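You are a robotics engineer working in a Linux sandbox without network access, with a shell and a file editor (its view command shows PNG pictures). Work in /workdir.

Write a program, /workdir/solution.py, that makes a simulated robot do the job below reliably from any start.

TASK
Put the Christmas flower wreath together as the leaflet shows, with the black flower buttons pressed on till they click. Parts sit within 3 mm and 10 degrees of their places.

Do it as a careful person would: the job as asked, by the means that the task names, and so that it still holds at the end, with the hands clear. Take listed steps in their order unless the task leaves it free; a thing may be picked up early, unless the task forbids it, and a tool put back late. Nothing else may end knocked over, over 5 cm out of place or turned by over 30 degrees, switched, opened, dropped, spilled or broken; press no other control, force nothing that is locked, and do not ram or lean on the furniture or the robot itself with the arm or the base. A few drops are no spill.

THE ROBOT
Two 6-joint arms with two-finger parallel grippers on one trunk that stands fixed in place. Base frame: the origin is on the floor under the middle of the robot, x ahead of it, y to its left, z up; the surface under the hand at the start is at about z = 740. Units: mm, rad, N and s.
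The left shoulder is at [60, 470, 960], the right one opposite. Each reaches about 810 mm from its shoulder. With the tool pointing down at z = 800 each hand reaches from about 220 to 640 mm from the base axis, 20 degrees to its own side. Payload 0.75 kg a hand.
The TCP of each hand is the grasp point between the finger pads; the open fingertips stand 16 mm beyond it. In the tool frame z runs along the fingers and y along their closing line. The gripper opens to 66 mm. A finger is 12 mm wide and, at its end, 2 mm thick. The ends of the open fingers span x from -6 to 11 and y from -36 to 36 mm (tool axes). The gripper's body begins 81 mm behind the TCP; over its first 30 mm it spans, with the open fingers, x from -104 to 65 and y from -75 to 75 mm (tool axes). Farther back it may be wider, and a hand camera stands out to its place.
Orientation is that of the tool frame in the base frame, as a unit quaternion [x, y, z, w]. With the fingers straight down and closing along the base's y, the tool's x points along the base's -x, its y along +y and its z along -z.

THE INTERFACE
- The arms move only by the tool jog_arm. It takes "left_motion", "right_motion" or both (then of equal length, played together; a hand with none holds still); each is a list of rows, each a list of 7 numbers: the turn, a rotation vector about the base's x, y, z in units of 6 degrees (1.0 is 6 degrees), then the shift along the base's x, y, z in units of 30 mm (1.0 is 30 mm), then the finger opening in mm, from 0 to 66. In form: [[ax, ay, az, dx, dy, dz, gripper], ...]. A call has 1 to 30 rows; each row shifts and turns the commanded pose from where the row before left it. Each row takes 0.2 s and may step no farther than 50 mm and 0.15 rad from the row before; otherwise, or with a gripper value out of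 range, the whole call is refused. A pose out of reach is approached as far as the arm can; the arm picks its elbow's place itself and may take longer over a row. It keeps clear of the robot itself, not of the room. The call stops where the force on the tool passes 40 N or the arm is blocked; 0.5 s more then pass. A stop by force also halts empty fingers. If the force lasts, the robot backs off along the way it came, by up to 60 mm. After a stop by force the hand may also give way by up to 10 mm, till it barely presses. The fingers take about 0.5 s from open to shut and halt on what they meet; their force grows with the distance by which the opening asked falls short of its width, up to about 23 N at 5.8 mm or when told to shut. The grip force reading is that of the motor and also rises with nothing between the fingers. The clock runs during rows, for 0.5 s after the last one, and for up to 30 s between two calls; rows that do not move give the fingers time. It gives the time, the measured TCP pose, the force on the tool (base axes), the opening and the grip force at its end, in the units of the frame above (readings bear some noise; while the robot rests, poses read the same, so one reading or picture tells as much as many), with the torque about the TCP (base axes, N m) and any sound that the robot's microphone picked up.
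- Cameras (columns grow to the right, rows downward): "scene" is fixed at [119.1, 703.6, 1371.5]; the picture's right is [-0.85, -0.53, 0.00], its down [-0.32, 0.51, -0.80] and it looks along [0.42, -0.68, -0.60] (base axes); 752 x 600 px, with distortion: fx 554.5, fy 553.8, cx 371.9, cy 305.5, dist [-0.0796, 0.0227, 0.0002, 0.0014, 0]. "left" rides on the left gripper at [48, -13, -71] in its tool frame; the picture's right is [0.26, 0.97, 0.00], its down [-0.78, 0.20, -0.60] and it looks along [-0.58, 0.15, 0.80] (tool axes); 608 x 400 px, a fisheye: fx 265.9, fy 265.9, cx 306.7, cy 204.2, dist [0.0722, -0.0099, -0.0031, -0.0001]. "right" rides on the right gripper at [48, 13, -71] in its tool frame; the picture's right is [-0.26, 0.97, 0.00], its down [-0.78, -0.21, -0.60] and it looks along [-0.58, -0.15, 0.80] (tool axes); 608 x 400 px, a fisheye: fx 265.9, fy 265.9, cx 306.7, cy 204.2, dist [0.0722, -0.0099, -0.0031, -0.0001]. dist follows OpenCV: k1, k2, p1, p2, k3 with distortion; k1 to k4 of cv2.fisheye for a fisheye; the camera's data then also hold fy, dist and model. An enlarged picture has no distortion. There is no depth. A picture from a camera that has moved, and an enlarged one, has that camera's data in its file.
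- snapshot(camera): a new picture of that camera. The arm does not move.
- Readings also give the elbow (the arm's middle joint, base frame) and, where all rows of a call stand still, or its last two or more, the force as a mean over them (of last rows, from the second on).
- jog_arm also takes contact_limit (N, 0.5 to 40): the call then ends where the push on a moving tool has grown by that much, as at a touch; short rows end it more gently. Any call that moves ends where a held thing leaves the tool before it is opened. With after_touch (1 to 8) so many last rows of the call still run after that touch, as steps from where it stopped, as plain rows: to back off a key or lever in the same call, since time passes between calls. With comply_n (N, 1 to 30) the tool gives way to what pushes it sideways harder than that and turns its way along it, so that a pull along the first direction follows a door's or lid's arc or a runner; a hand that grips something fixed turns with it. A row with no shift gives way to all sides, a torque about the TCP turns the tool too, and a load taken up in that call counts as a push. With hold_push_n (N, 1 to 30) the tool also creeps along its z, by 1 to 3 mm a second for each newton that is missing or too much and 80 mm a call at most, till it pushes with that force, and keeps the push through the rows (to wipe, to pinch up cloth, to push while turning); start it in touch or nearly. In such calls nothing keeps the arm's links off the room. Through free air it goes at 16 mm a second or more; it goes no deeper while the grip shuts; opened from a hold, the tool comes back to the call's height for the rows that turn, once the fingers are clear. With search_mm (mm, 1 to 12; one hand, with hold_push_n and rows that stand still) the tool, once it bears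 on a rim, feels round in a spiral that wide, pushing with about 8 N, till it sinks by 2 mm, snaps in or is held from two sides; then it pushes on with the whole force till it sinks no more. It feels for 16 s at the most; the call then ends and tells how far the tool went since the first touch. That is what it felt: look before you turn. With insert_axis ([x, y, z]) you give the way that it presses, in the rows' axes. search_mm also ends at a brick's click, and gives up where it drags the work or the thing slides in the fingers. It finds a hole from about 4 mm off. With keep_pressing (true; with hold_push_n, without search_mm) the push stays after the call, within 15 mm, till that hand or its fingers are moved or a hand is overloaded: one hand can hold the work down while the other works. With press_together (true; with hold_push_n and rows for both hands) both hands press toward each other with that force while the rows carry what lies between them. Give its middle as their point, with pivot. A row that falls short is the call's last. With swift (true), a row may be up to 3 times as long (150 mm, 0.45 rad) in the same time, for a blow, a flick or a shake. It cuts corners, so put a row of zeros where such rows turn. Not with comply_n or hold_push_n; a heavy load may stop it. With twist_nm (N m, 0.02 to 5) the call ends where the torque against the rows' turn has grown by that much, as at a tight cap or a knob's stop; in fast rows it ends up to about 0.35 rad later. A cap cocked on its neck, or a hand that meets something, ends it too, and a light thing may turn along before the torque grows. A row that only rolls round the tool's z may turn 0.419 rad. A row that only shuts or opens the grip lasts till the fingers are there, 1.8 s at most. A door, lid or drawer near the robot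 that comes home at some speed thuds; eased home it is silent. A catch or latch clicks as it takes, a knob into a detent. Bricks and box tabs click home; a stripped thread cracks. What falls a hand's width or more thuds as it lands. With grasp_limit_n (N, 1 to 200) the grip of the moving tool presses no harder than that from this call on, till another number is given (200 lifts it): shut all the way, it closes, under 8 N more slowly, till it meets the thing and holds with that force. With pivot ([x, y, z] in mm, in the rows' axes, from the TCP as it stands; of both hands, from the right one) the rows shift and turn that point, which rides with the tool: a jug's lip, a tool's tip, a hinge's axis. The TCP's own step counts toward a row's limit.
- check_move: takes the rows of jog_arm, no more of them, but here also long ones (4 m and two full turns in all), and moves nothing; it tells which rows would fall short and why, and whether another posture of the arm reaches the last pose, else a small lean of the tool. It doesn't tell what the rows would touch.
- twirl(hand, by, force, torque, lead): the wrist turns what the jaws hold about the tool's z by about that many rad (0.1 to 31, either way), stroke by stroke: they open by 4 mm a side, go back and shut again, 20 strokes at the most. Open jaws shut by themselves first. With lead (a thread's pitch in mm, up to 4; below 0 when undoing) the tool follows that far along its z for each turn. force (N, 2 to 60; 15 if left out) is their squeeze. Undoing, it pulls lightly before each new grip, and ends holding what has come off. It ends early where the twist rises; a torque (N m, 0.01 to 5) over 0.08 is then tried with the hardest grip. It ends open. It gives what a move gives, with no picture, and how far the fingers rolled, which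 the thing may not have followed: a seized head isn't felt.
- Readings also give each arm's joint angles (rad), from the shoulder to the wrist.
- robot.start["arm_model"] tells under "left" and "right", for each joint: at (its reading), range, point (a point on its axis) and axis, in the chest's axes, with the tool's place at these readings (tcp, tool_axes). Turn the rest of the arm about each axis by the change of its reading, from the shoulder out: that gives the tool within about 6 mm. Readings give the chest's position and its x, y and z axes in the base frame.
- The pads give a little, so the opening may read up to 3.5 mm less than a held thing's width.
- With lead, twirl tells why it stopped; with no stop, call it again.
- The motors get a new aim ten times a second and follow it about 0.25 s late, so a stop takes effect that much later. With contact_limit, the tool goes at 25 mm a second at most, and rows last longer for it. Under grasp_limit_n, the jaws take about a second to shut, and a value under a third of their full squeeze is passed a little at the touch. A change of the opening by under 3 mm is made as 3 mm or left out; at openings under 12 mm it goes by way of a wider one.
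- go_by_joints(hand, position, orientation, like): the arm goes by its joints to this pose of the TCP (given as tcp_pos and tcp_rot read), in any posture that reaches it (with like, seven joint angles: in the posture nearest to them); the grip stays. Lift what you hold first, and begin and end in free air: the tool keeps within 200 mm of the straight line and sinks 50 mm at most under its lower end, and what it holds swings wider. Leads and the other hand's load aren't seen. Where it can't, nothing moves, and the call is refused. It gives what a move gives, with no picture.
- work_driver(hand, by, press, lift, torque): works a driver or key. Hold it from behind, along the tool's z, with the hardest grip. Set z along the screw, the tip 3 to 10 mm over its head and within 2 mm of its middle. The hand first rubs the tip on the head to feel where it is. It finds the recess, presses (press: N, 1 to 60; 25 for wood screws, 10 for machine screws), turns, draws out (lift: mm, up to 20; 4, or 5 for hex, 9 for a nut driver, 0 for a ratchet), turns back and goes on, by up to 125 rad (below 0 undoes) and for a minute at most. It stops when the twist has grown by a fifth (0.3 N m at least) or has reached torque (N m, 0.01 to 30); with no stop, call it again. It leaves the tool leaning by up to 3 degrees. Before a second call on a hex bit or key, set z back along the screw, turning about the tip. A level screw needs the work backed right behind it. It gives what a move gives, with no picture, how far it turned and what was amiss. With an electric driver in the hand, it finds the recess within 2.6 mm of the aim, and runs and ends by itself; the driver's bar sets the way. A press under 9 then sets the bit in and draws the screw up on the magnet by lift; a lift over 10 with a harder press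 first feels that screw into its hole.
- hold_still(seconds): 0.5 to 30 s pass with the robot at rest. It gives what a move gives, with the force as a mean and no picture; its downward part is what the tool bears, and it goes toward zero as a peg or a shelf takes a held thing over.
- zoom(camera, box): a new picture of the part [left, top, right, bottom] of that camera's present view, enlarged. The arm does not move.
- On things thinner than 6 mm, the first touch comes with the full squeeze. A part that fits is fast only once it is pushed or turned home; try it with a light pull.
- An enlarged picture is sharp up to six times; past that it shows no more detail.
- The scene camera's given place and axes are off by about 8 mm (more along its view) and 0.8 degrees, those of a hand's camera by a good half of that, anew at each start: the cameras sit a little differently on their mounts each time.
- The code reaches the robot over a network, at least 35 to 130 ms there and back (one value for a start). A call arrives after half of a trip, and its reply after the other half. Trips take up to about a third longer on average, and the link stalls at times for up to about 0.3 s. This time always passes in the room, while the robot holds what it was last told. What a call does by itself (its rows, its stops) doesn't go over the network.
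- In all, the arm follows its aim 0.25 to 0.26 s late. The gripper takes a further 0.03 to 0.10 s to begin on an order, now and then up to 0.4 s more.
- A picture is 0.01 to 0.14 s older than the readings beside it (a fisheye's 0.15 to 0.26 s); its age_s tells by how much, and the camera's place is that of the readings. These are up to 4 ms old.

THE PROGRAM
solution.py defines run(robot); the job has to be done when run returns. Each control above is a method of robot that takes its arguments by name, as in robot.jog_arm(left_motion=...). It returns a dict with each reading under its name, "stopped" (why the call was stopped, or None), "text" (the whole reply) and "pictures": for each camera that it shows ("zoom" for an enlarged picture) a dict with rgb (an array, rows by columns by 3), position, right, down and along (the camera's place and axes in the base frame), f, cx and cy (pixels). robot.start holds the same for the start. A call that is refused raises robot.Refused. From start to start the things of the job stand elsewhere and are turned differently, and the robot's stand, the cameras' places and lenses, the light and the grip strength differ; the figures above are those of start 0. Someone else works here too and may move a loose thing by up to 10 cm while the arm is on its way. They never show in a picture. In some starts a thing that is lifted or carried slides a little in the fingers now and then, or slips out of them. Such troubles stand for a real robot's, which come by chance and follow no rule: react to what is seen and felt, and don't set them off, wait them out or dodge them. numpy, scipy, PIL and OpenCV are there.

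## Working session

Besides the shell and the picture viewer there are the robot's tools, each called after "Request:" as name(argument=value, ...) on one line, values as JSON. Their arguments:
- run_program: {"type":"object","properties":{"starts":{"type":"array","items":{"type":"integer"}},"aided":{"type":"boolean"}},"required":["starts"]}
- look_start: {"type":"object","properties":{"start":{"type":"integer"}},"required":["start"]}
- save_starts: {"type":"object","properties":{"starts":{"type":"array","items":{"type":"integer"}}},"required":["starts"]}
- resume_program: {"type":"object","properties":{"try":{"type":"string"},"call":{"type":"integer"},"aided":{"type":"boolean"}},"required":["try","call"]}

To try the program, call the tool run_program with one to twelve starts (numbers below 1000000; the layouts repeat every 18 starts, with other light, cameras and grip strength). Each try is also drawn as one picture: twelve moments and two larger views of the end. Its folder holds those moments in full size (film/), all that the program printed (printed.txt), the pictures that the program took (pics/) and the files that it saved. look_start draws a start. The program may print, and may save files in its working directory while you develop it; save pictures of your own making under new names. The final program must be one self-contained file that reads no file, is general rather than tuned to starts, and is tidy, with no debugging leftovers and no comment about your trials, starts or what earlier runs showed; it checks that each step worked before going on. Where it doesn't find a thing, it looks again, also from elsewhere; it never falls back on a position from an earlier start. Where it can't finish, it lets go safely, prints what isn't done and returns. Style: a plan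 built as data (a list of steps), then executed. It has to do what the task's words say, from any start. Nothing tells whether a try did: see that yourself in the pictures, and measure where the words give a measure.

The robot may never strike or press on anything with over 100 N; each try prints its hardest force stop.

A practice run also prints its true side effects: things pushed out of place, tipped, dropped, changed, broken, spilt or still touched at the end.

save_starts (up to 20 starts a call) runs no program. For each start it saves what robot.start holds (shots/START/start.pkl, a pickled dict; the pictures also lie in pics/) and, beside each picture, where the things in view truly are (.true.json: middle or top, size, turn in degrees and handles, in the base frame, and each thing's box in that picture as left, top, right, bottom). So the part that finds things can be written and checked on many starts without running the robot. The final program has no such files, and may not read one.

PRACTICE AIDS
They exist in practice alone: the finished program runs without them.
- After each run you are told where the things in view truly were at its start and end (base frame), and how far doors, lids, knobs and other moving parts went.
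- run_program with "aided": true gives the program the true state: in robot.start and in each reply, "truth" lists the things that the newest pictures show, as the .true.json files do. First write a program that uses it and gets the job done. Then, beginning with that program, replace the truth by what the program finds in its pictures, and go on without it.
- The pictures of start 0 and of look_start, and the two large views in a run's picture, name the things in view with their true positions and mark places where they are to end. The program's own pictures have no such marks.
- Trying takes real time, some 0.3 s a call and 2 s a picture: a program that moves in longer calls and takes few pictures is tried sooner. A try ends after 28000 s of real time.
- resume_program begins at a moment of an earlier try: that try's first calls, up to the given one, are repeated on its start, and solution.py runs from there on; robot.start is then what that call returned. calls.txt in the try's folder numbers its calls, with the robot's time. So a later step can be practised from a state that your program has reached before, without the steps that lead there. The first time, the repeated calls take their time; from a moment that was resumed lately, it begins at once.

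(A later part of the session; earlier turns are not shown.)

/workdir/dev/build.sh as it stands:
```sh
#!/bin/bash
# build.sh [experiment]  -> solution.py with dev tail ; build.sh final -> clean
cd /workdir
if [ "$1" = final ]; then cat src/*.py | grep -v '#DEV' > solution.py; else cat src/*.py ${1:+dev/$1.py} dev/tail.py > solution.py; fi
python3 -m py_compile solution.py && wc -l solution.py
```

```bash
cd /workdir && sed -n 400,800p src/70_job*; cat dev/tail.py dev/stage.sh dev/n.sh dev/pp.py
```

```text
            back = hand @ pose(z=rise / hand[2, 2])
            return back if arm.reaches(back) else raised(hand, rise)

        for _ in range(3):
            self.travel(hover())
            self.see_part(part)
            if part.colour not in (None, step.colour):
                raise Trouble(f"what looked like the {step.colour} flower is {part.colour}")
            hand, pitch = self.choose_grip(part, slants)
            if apart(hover(), arm.pose) < 14 and norm(offset(hand, arm.pose)[3:]) < 0.4:
                break
        grip, arm.opening = inv(part.T) @ hand, opening_for(kind)
        for _ in range(3):
            arm.land(part.T @ grip, 1.2)
            beside = [pose(*2.5 * u) @ part.T for u in unit(np.arange(6) * pi / 3)]
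            found = refit_or(kind, part.T, beside, self.close_view(kind, part.T), 3, whole=part.T[2, 2] < 0.7)
            error = offset(found.T @ grip, arm.pose)
            note('at grip',error[:3],np.degrees(error[3:]),found.quality)  #DEV
            if found.quality < kind.least * 0.9:
                raise Trouble(f"the {kind.name} is not between the fingers")
            part.T = kind.settled(found.T)
            if norm(error[:2]) < 2 and abs(error[2]) < 1.5:
                break
        arm.grip(SHUT)
        note('gap',arm.gap)  #DEV
        if not -4.5 < arm.gap - kind.width < 2:
            raise Trouble(f"the fingers missed the {kind.name}")
        self.parts.remove(part)
        self.held = Part(kind, inv(arm.pose) @ part.T, part.colour)
        arm.move(raised(arm.pose, 20), raised(arm.pose, 35), pace=8)
        return pitch

    def let_go(self, opening, rise):
        self.arm.grip(opening)
        self.held = None
        self.arm.move(raised(self.arm.pose, rise), pace=12)

    def free_spot(self):
        """A bare place on the table, on the outer side of this arm's board."""
        outward = np.sign(self.arm.shoulder[1])
        floor = Floor((440, outward * 580))
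        for x in (570, 460, 350):
            floor.add(self.view_of((x, outward * 580), 300))
        floor.close()
        spots = np.add.outer(np.arange(370, 521, 10), 1j * outward * np.arange(400, 671, 10)).ravel()
        worth = np.minimum(floor.room(spots), 80) - abs(spots - complex(420, outward * 520)) / 10
        dev_floor(floor,None)  #DEV
        note('spot',spots[worth.argmax()],floor.room(spots)[worth.argmax()])  #DEV
        return np.array([spots[worth.argmax()].real, spots[worth.argmax()].imag])

    def set_down(self, pitch=None):
        """Puts the held part on the table with the hand at that pitch, or else upright."""
        arm, held, kind = self.arm, self.held, self.held.kind
        spot = self.free_spot()
        if pitch is None:
            pitch = -np.arctan2(held.T[0, 2], held.T[2, 2])
            pitch = pitch if kind is CANDLE else np.clip(wrap(pitch, pi), *PITCH_RANGE)
        tilted = pose(pitch=pitch) @ held.T
        middle, bottom = kind.middle(tilted), apply(tilted, np.vstack(kind.bodies()))[:, 2].min()
        hands = [pose(*spot, TABLE, k * pi / 12) @ pose(-middle[0], -middle[1], -bottom, 0, pitch) for k in range(24)]
        self.rubble, self.setbacks = [], []
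        strains = [self.best_pose([hand], OPEN)[1] for hand in hands]
        if min(strains) == np.inf:
            raise Trouble(f"there is no room to set the {kind.name} down")
        rests = [Part(kind, kind.settled(hand @ held.T, pi), held.colour, arm.side) for hand in hands]
        k = np.argmin([strain + self.best_grip(rest, kind.slants)[2] for strain, rest in zip(strains, rests)])
        hand = hands[k]
        note('set down',np.degrees(pitch),ps(hand),ps(rests[k].T))  #DEV
        self.travel(raised(hand, 40))
        arm.land(raised(hand, 8), 2)
        arm.sink(24, 6, 2)
        arm.push(-4)
        self.parts.append(rests[k])
        self.stray = spot
        self.let_go(opening_for(kind), kind.height + 25)

    def meet(self, taker, grip):
        """Closes a hand in on the part that the other one holds out, and grips it.

        Gives the part as that hand holds it, or None.
        """
        kind, T, miss = self.held.kind, self.arm.pose @ self.held.T, np.zeros(6)
        taker.opening, part = OPEN, None
        for distance in (110, 50, 22, 0):
            aim = moved(T @ grip @ pose(z=distance), -miss)
            if not taker.move(aim, pace=12 if part else 25):
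                return None
            miss, view = offset(taker.pose, aim), taker.look()
            if not part:
                level = copy.copy(view)
                level.T = inv(T) @ view.T
                part = next((p for z in (0, -25, 25) for p in find_parts(level, kind, (0, 0), 60, z, 3, True)), None)
                if not part:
                    return None
                T = T @ min((part.T @ turn for turn in kind.turns()), key=lambda T: abs(heading(T)))
            found = refit(kind, T, view, 6, tilt=0.06)
            note('meet',distance,miss[:3],np.degrees(miss[3:]),ps(inv(found.T@grip)@taker.pose),found.quality)  #DEV
            if found.quality < kind.least:
                return None
            T = found.T
        part.T = inv(taker.pose) @ T
        taker.grip(SHUT)
        note('gap',taker.gap)  #DEV
        return part if -4.5 < taker.gap - kind.width < 6 else None

    def turn_over(self):
        """Passes a flat part to the other hand, which takes it by its face and sets it down."""
        giver, held, kind = self.arm, self.held, self.held.kind
        taker = next(arm for arm in self.arms.values() if arm is not giver)
        tips = np.array([(0, kind.width / 2, 0), (0, -kind.width / 2, 0)])
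        grips = [turn @ grip @ pose(kind.aside, 0, -3) for turn in kind.turns() for grip in kind.grips]
        grips = [grip for grip in grips if norm(apply(held.T @ grip, tips)[:, None] - tips, axis=2).min() > 17]
        offers = [pose(*MEETING, np.sign(giver.shoulder[1]) * pi / 2, pi / 2) @ pose(yaw=k * pi / 12) for k in range(24)]
        _, k, j = min((max(giver.winding(offer), taker.winding(offer @ held.T @ grip)), k, j)
                      for k, offer in enumerate(offers) for j, grip in enumerate(grips))
        self.travel(offers[k])
        taken = self.meet(taker, grips[j])
        idle = giver if taken else taker
        idle.grip(OPEN)
        idle.move(idle.pose @ pose(z=80), idle.rest)
        if not taken:
            raise Trouble(f"the {kind.name} was not passed on")
        self.arm, self.held = taker, taken
        self.find_ring()
        self.set_down()

    # Mounting

    def hand_at(self, step):
        """The hand's poses that put the held part on a seat."""
        return [self.wreath.T @ step.seat @ turn @ inv(self.held.T) for turn in step.kind.turns()]

    def observe(self, doubt, whole=True):
        """Measures the held part and the ring; tells whether the ring is where it was expected."""
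        view = self.arm.look()
        self.see_held(view, whole)
        return self.see_ring(self.past_held(view), doubt) < 15

    def insert(self, step):
        """Lines the held part up over its seat and lowers it. Tells whether it has gone on."""
        arm, kind = self.arm, step.kind
        rise = step.entry - step.seat[2, 3]

        def goal():
            return min(self.hand_at(step), key=lambda T: norm(offset(T, arm.pose)[3:]))

        def misfit():
            error = offset(arm.pose @ self.held.T, goal() @ self.held.T)
            note('misfit',rot(-UP*heading(arm.pose))@error[:3],np.degrees(error[3:]))  #DEV
            return error

        for attempt in range(4):
            arm.land(raised(goal(), rise + 4), 0.6, self.held.T[:3, 3])
            if not self.observe(1):
                return False
            error = misfit()
            if norm(error[:2]) < 0.8 + 0.2 * attempt and norm(error[3:]) < 0.04:
                break
        else:
            return False
        arm.sounds.clear()
        arm.sink(error[2] + (-2 if kind is BUTTON else 2), 9, 6)
        self.observe(1, whole=False)
        error = misfit()
        if norm(error[:2]) < 3 and error[2] < {BUTTON: 5.5, CANDLE: 4.5}.get(kind, 3.3):
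            return True
        arm.move(raised(goal(), rise + 8), pace=6)
        return False

    def place(self, step):
        arm, kind = self.arm, step.kind
        for attempt in range(6):
            hand, strain = self.best_pose(self.hand_at(step), kind.width + 8)
            if strain == np.inf:
                raise Trouble("the seat is out of reach")
            self.travel(raised(hand, step.entry - step.seat[2, 3] + 32 + 25 * (attempt % 3)))
            if not self.observe(6):
                self.find_ring()
            elif self.insert(step):
                break
        else:
            raise Trouble(f"the {kind.name} does not go on")
        if kind is BUTTON:
            self.press()
        self.let_go(kind.width + 10, max(35, kind.height - kind.grips[0][2, 3] + 12))
        if kind is BUTTON:
            self.click_home(step)
        self.check(step)

    def has_clicked(self):
        return self.arm.sounds[-1:] not in ([], ["pop"])

    def press(self):
        """Presses down harder and harder until it clicks, then takes the push back."""
        arm, depth = self.arm, 0
        while depth < 60 and not self.has_clicked():
            force = arm.push(2.5)
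            depth += 2.5
            note('push',depth,force,ps(arm.pose))  #DEV
            if force > 36 or arm.reply["stopped"]:
                break
        if not arm.reply["stopped"]:
            arm.push(-depth)

    def click_home(self, step):
        """Presses with shut fingertips on a button that sits on its peg and has not clicked."""
        arm = self.arm
        for _ in range(3):
            if self.has_clicked():
                return
            arm.grip(SHUT)
            self.see_ring(arm.look(), 1.5)
            top = apply(self.wreath.T @ step.seat, UP * (BUTTON.height + 6))
            arm.land(pose(*top, heading(arm.pose)), 0.8)
            self.press()
            self.let_go(opening_for(BUTTON), 30)

    def is_seated(self, step, view):
        kind, seat = step.kind, self.wreath.T @ step.seat
        found = refit(kind, seat, view, 3)
        error = offset(found.T, seat)
        note('CHECK',step.kind.name,ps(inv(seat)@found.T),found.quality,round(found.support))  #DEV
        seen = found.quality > kind.least and found.support > 30
        return seen and norm(error[:3]) < 2.8 and norm(error[3:]) < radians(8)

    def inspect(self, step):
        """Looks closely at a seat, if need be from several sides, for its part sitting there."""
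        for shift in (0, 40, -40):
            seat = (self.wreath.T @ step.seat)[:2, 3]
            view = self.view_of(seat + shift * unit(self.arm.bearing(seat) + 2), 205)
            if self.see_ring(view, 6) == np.inf:
                self.find_ring()
            elif self.is_seated(step, view):
                return True
        return False

    def take_back(self, step):
        self.wreath.done.remove(step)
        self.stray = (self.wreath.T @ step.seat)[:2, 3]
        raise Trouble(f"the {step.kind.name} does not sit in its place")

    def check(self, step):
        """Counts a step as done if its part has clicked home, or is seen to sit in its place."""
        self.wreath.done.append(step)
        if step.kind is BUTTON:
            seated = self.has_clicked()
        else:
            view = self.arm.look()
            seated = self.see_ring(view, 1.5) < np.inf and self.is_seated(step, view) or self.inspect(step)
        if not seated:
            self.take_back(step)
        self.stray, self.setbacks = None, []

    def review(self):
        """Makes sure that the parts which lie open on the wreath still sit in their places."""
        tops = {tuple(step.seat[:2, 3].round()): step for step in self.wreath.done}
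        steps = [step for step in tops.values() if step.kind is not BUTTON and self.redone.count(step) < 2]
        if not steps:
            return
        view = self.view_of(self.wreath.T[:2, 3], 250)
        if self.see_ring(view, 8) == np.inf:
            view = self.find_ring()
        note('REVIEW')  #DEV
        for step in [step for step in steps if not self.is_seated(step, view)]:
            if not self.inspect(step):
                self.redone.append(step)
                self.take_back(step)

    # The course of the work

    def advance(self, todo):
        """Mounts one of the parts that are still to go on, or lays it better for that."""
        self.use(self.arms[self.source(todo).side])
        step = self.next_seat([step for step in todo if any(p.side == self.arm.side for p in self.loose([step]))])
        note('STEP',step.kind.name,step.colour,ps(step.seat),self.distance_to(step))  #DEV
        part = self.source([step])
        try:
            pitch = self.pick(part, step)
        except Trouble:
            self.setbacks.append(frame(self.arm.pose[:3, :3], part.T[:3, 3]))
            raise
        if pitch is not None:
            self.set_down(pitch)
        elif part.face_down:
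            self.turn_over()
        else:
            self.place(step)

    def empty_hand(self):
        arm = self.arm
        if self.held and arm.gap > 5:
            arm.move(raised(arm.pose, 40), pace=8)
            try:
                self.set_down()
            except Trouble as trouble:
                note('TROUBLE in set_down',trouble)  #DEV
                if arm.gap > 5:
                    arm.sink(arm.pose[2, 3] - TABLE, 5, 5)
        if self.held:
            self.stray = arm.pose[:2, 3]
        self.let_go(min(max(arm.opening, arm.gap + 14), OPEN), 40 * (arm.pose[2, 3] < TABLE + 120))

    def recover(self, kind):
        """After a setback: frees the hand and looks at everything anew."""
        self.empty_hand()
        self.find_ring()
        self.restock()
        if self.stray is not None:
            self.take_stock(self.stray, [kind], 260, askew=True)
        self.review()

    def withdraw(self):
        """Leaves both hands empty and clear of the work."""
        try:
            self.empty_hand()
            self.park()
        except (Trouble, self.robot.Refused) as trouble:
            print(f"The {self.arm.side} arm is not parked, because {trouble}.")

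    def due(self, plan):
        """The steps still to do in the first stage that is not complete."""
        missing = ([step for step in stage if step not in self.wreath.done] for stage in plan)
        return next(filter(None, missing), [])

    def work_through(self, plan):
        most, idle, trouble = 0, 0, None
        while todo := self.due(plan):
            if idle == PATIENCE:
                raise trouble or Trouble(f"the {todo[0].kind.name} will not stand up")
            try:
                if trouble:
                    self.recover(todo[0].kind)
                trouble = None
                self.advance(todo)
                if all(step in self.wreath.done for step in todo):
                    self.review()
            except Trouble as setback:
                note('TROUBLE',setback)  #DEV
                trouble = setback
            idle = 0 if len(self.wreath.done) > most else idle + 1
            most = max(most, len(self.wreath.done))


def grip_choices(part, slants):
    """Sets of hand poses on a part, the best first, each with the pitch to set the part down with.

    A pitch of None means that the part can be taken on from that grip. A part that is far off is
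    first brought near. A round one that lies, or stands on its head, is tipped up a quarter turn
    at a time.
    """
    kind = part.kind
    T, slants = (raised(kind.turned_over(part.T), -1.5), (0,)) if part.face_down else (part.T, slants)

    def standing(*pitches):
        return [T @ turn @ grip @ pose(z=6, pitch=pitch) @ pose(z=-6)
                for turn in kind.turns() for grip in kind.grips for pitch in pitches]

    def tipped(yaws, pitch):
        waist = apply(T, UP * max(6, kind.grips[0][2, 3]))
        return [pose(*waist, yaw, radians(pitch)) @ pose(z=6 - kind.radius) for yaw in yaws]

    if kind.symmetry or T[2, 2] > 0.7:
        yield standing(*-radians(slants)), None
        for pitch in radians([0, -15, -30, -42]):
            yield standing(pitch), pitch
        return
    head = np.arctan2(T[1, 2], T[0, 2])
    fore, back = ([head], [head + pi]) if T[2, 2] > -0.7 else [np.arange(24) * pi / 12] * 2
    for taken, left in kind.tips:
        yield tipped(fore if taken > left else back, taken), radians(left)
    for pitch in (0, -15, 15, -30, 30, -42):
        yield tipped([*fore, *back], pitch), radians(pitch)


def seat_reach(slant):
    return 548 + WRIST[2] * np.sin(radians(slant))


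def opening_for(kind):
    return min(kind.width + (12 if kind is BUTTON else 16), OPEN)


def run(robot):
    bench = Bench(robot)
    try:
        bench.prepare()
        bench.work_through(PLAN)
    except (Trouble, robot.Refused) as trouble:
        print(f"Stopped, because {trouble}.")
    bench.withdraw()
    missing = [step for stage in PLAN for step in stage if step not in bench.wreath.done]
    for step in missing:
        print(f"Not mounted: {step.colour or 'a'} {step.kind.name}")
    if not missing:
        print("The wreath is complete.")


# ================= development only
import pickle, time, traceback
class Recorder:
    def __init__(s, robot):
        s.r=robot; s.start=robot.start; s.Refused=robot.Refused; s.log=[]; s.n=0
        s.first=s.strip(robot.start)
    def strip(s, reply):
        r=dict(reply)
        if r.get('pictures'): r['pictures']={k:{a:b for a,b in p.items() if a!='rgb'} for k,p in r['pictures'].items()}
        return r
    def __getattr__(s, name):
        def call(**k):
            s.n+=1
            try: reply=getattr(s.r,name)(**k)
            except s.Refused as e:
                s.log.append((name,k,str(e))); note('REFUSED',name,e); raise
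            s.log.append((name,k,s.strip(reply))); s.t=reply.get('time_s',s.__dict__.get('t',0))
            if reply.get('stopped') or any('out of reach' in a for a in reply): note('STOP',name,reply['stopped'],[a for a in reply if 'reach' in a])
            return reply
        return call
REC=None; NOTES=[]
def note(*a):
    s=' '.join(np.array2string(x,precision=2,suppress_small=True,max_line_width=200) if isinstance(x,np.ndarray) else '%.2f'%x if isinstance(x,float) else str(x) for x in a)
    s='[%d %.0f] '%(REC.n,REC.__dict__.get('t',0))+s if REC else s
    NOTES.append(s)
    if ECHO: print(s)
ECHO=False
def ps(T): return np.r_[T[:3,3],np.degrees(np.r_[lean(T)[:2],heading(T)])]
_run=run
def run(robot):
    global REC
    REC=Recorder(robot); t0=time.process_time()
    try: _run(REC)
    except Exception:
        note(traceback.format_exc()); print(traceback.format_exc()[-600:])
    finally:
        note('cpu',time.process_time()-t0)
        if not ECHO:
            pickle.dump((REC.first,REC.log),open('log.pkl','wb')); open('notes.txt','w').write('\n'.join(NOTES)+'\n')
def dev_floor(floor,T):
    im=np.dstack([np.where(floor.seen,255,150)]*3).astype(np.uint8); im[floor.distance==0]=(0,0,200); im[floor.edges]=0
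    cv2.circle(im,(180,180),61,(0,160,0)); cv2.imwrite(('/workdir/pics/' if ECHO else '')+'floor%03d.png'%REC.n,im[::-1])
#!/bin/bash
# stage.sh a b : build with PLAN[a:b], earlier stages taken as done
cd /workdir
cat > dev/x3.py <<EOF
_done=[s for st in PLAN[:$1] for s in st]; PLAN=PLAN[$1:$2]
def _init(self): self.T,self.done=None,list(_done)
Wreath.__init__=_init
$3
EOF
dev/build.sh x3
#!/bin/bash
# n.sh run [extra pattern] : short notes
grep -E "STEP|TROUBLE|STOP|CHECK|HEARD|REFUSED|Error|cpu|plan|spot${2:+|$2}" /workdir/runs/$1*/notes.txt | cut -c1-170
"pictures of a run by my call numbers: pp.py run n n n ... (crop: env C=x0,y0,x1,y1)"
import sys; sys.path.insert(0,'/workdir/dev')
from rp import *
import plt
def files(d):
    r=Replay(d); k=0; F={}
    for i,(n,kw,rep) in enumerate(r.log):
        if not isinstance(rep,str) and rep.get('pictures'): F[i+1]=r.files[k]; k+=1
    return F
if __name__=='__main__':
    F=files(sys.argv[1]); ims=[]; c=[int(x) for x in os.environ.get('C','0,0,608,400').split(',')]; k=float(os.environ.get('K',1))
    for n in map(int,sys.argv[2:]):
        n=max(i for i in F if i<=n); im=cv2.imread(F[n]); im=im[c[1]:c[3],c[0]:c[2]] if im.shape[:2]==(400,608) else cv2.resize(im,(c[2]-c[0],c[3]-c[1]),interpolation=cv2.INTER_AREA)
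        im=cv2.resize(im,None,fx=k,fy=k,interpolation=cv2.INTER_CUBIC); cv2.putText(im,str(n),(3,15),0,0.55,(255,0,255),2); ims.append(im)
    cv2.imwrite('/workdir/pics/a.png',plt.tile(ims,max(1,min(len(ims),int(1560//ims[0].shape[1])))))
```

```bash
cd /workdir && sed -n 295,360p src/40_find.py; sed -n 1,12p src/50_arm.py; python3 dev/pp.py 035_start0 75 77 79 81 136 138 140 142
```

```text
    spots = np.array([(r, y, -4.0) for r in (130, 135, 140) for y in (-22, -15, 15, 22)])
    red = np.nan_to_num([redness(view.colour(apply(T @ pose(yaw=k * pi / 2), spots))) for k in range(4)])
    return pose(yaw=red.argmax() * pi / 2) if (red > 0.22).sum() == 1 else None


class Leaflet:
    """The leaflet on its stand: in the way of the hands, and full of pictures of the parts."""

    HALF, HEIGHT, LEAN = 222, 311, radians(30)
    RINGS = [(160, 199), (53, 193), (-53, 193), (-160, 193), (160, 58), (53, 53), (-53, 70), (-160, 71)]

    def __init__(self, views):
        ellipse = unit(np.arange(8) * pi / 4) * (38, 29)
        pattern = np.r_[ellipse, 0.35 * ellipse[::2], 1.75 * ellipse[1::2]]
        spots = (np.array(self.RINGS)[:, None] + pattern).reshape(-1, 2)
        self.spots = apply(pose(z=TABLE, pitch=self.LEAN), np.c_[np.zeros(len(spots)), spots])
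        self.paper = np.tile(np.repeat([-1.0, 1.0], 8), len(self.RINGS))
        best = np.array([720, 0, 0.0])
        for steps, counts in (((12, 12, 0.08), (17, 27, 3)), ((3, 3, 0.02), (4, 4, 4))):
            ticks = np.meshgrid(*[np.arange(-n, n + 1) * step for step, n in zip(steps, counts)])
            guesses = best + np.stack(ticks, -1).reshape(-1, 3)
            scores = self.likeness(views, guesses)
            best, self.score = guesses[scores.argmax()], scores.max()
        self.T = pose(best[0], best[1], TABLE, best[2])
        note('leaflet',best,self.score)  #DEV

    def likeness(self, views, guesses):
        """For rows of x, y and yaw: how much lighter the paper shows than the printed rings."""
        xy = (self.spots[:, :2] @ (1, 1j)) * np.exp(1j * guesses[:, 2:]) + (guesses[:, :2] @ (1, 1j))[:, None]
        points = np.dstack([xy.real, xy.imag, np.broadcast_to(self.spots[:, 2], xy.shape)])
        total, count = 0, 0
        for view in views:
            image, seen = view.from_above(points)
            light = np.log(image[..., 2] + 25).reshape(len(guesses), -1, 16)
            seen = seen.reshape(light.shape)
            mean = (light * seen).sum(2, keepdims=True) / (seen.sum(2, keepdims=True) + 1e-9)
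            total += (np.tanh(8 * (light - mean)) * seen).reshape(len(guesses), -1) @ self.paper
            count += seen.sum((1, 2))
        return total / (count + 60)

    def bodies(self):
        top = self.HEIGHT * unit(pi / 2 - self.LEAN)
        return [np.array([(k * top[0], y, k * top[1]) for k in np.linspace(0, 1, 8)
                          for y in np.linspace(-self.HALF - 8, self.HALF + 8, 8)])]

    def posts(self):
        return [(*apply(self.T, (x + 18, y, 0))[:2], 20, TABLE + (x + 10) / np.tan(self.LEAN))
                for x in range(0, 160, 20) for y in np.linspace(14 - self.HALF, self.HALF - 14, 18)]


def clutter(view, points):
    """Which points of a grid on the table a view shows, and at which of them it shows an edge."""
    image, seen = view.from_above(points)
    image = np.log(cv2.GaussianBlur(image, (0, 0), 0.7) + 25)
    edge = norm(np.hypot(cv2.Sobel(image, -1, 1, 0), cv2.Sobel(image, -1, 0, 1)), axis=2) / 8
    ray = points - view.T[:3, 3]
    seen = ndimage.binary_erosion(seen, iterations=2) & (norm(ray[..., :2], axis=2) < -1.4 * ray[..., 2])
    return seen, seen & (edge > 0.055)


# ---------------------------------------------------------------- the arms

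TIPS = frame(np.diag([-1.0, 1.0, -1.0]), (4.5, 0, 16))      # the hand's frame in the tool's
WRIST = np.array([4.5, 0, 216.0])                           # the wrist's middle in the hand's frame
FINE_REACH, FULL_REACH, ARM_LENGTH = 576.0, 588.0, 606.0    # from the shoulder to the wrist
FARTHEST = 720.0                                            # from the shoulder to a part, with a leaning hand
ROLL_LIMIT = radians(157)
OPEN, SHUT = 66.0, 0.0
RUN_UP = np.array([0, 0, 28, 0.03, 0.010, 0])               # outward, sideways, up, and the turns about these
MOST_MISS = np.array([6, 6, 6, 0.04, 0.04, 0.04])
```

View /workdir/pics/a.png

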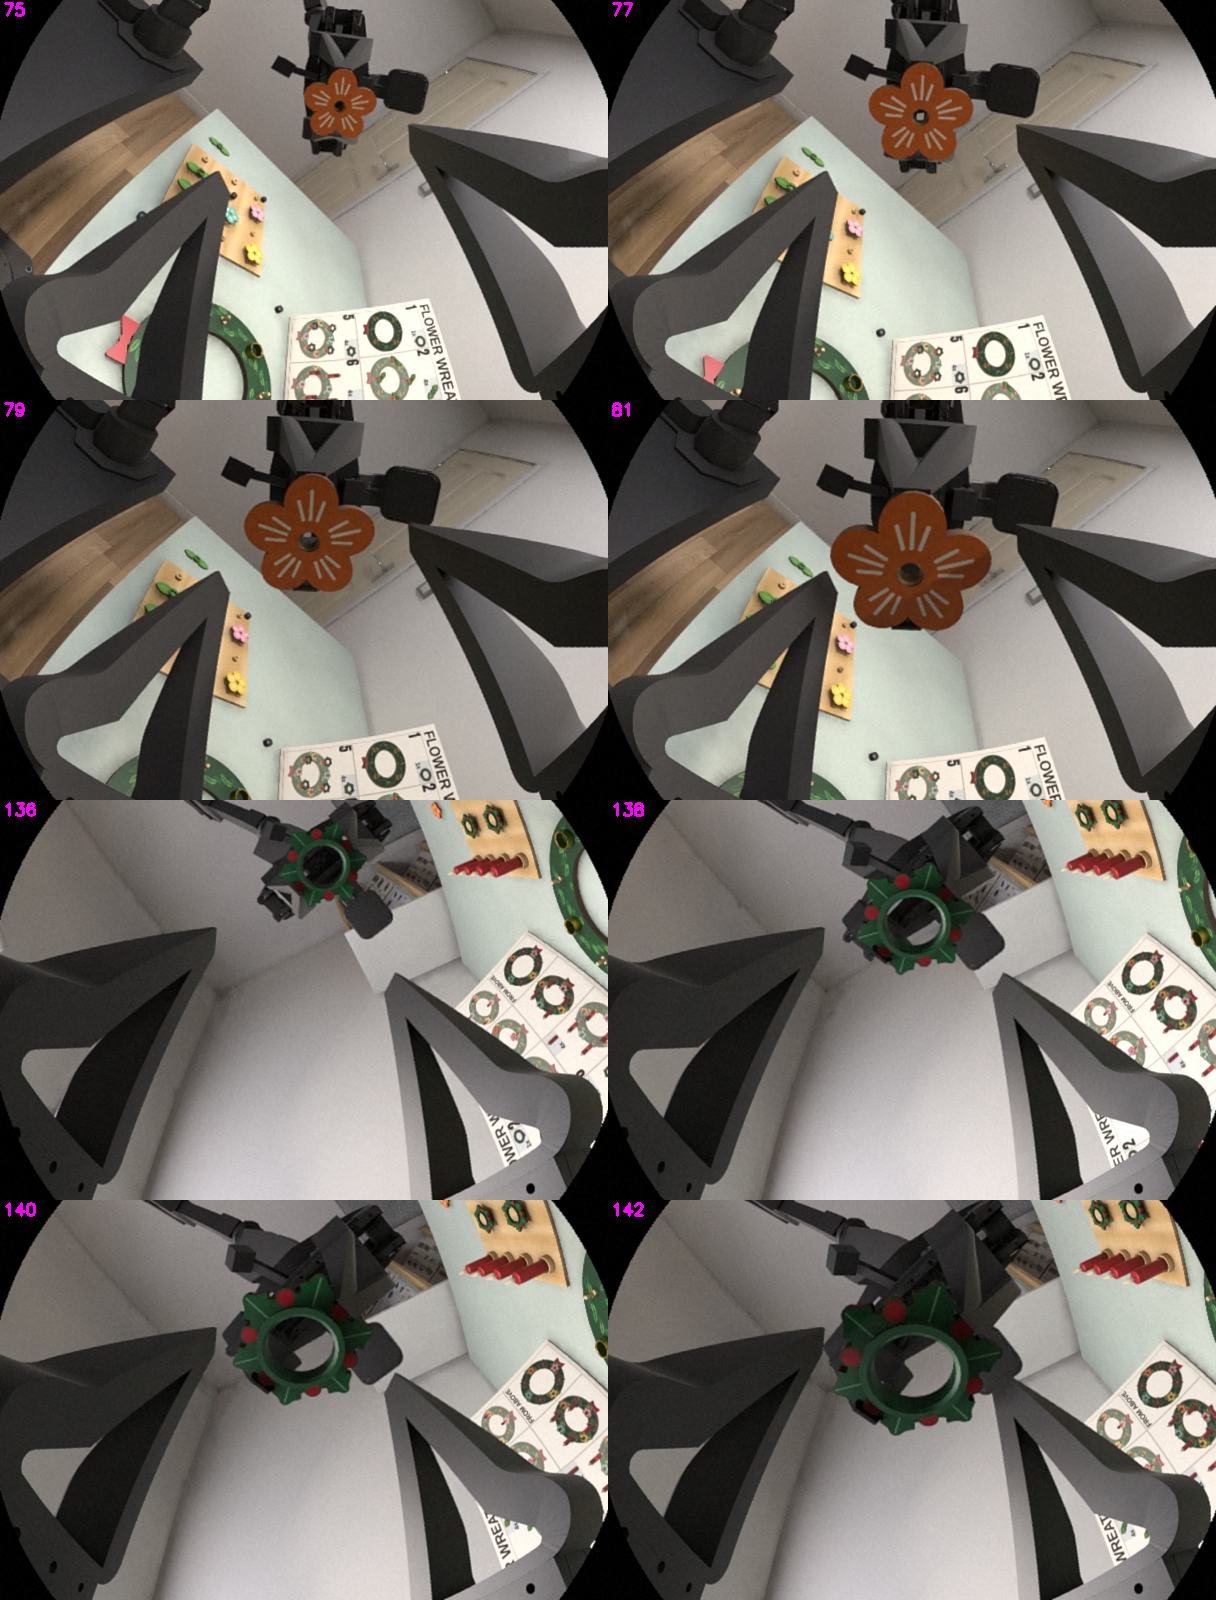

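```bash
cd /workdir && cp -r src dev/src_036 && dev/build.sh && df -h /workdir | tail -1 && du -sh runs
```

```text
2107 solution.py
/dev/vda        252G  6.1G   76G   8% /
3.8G	runs
```

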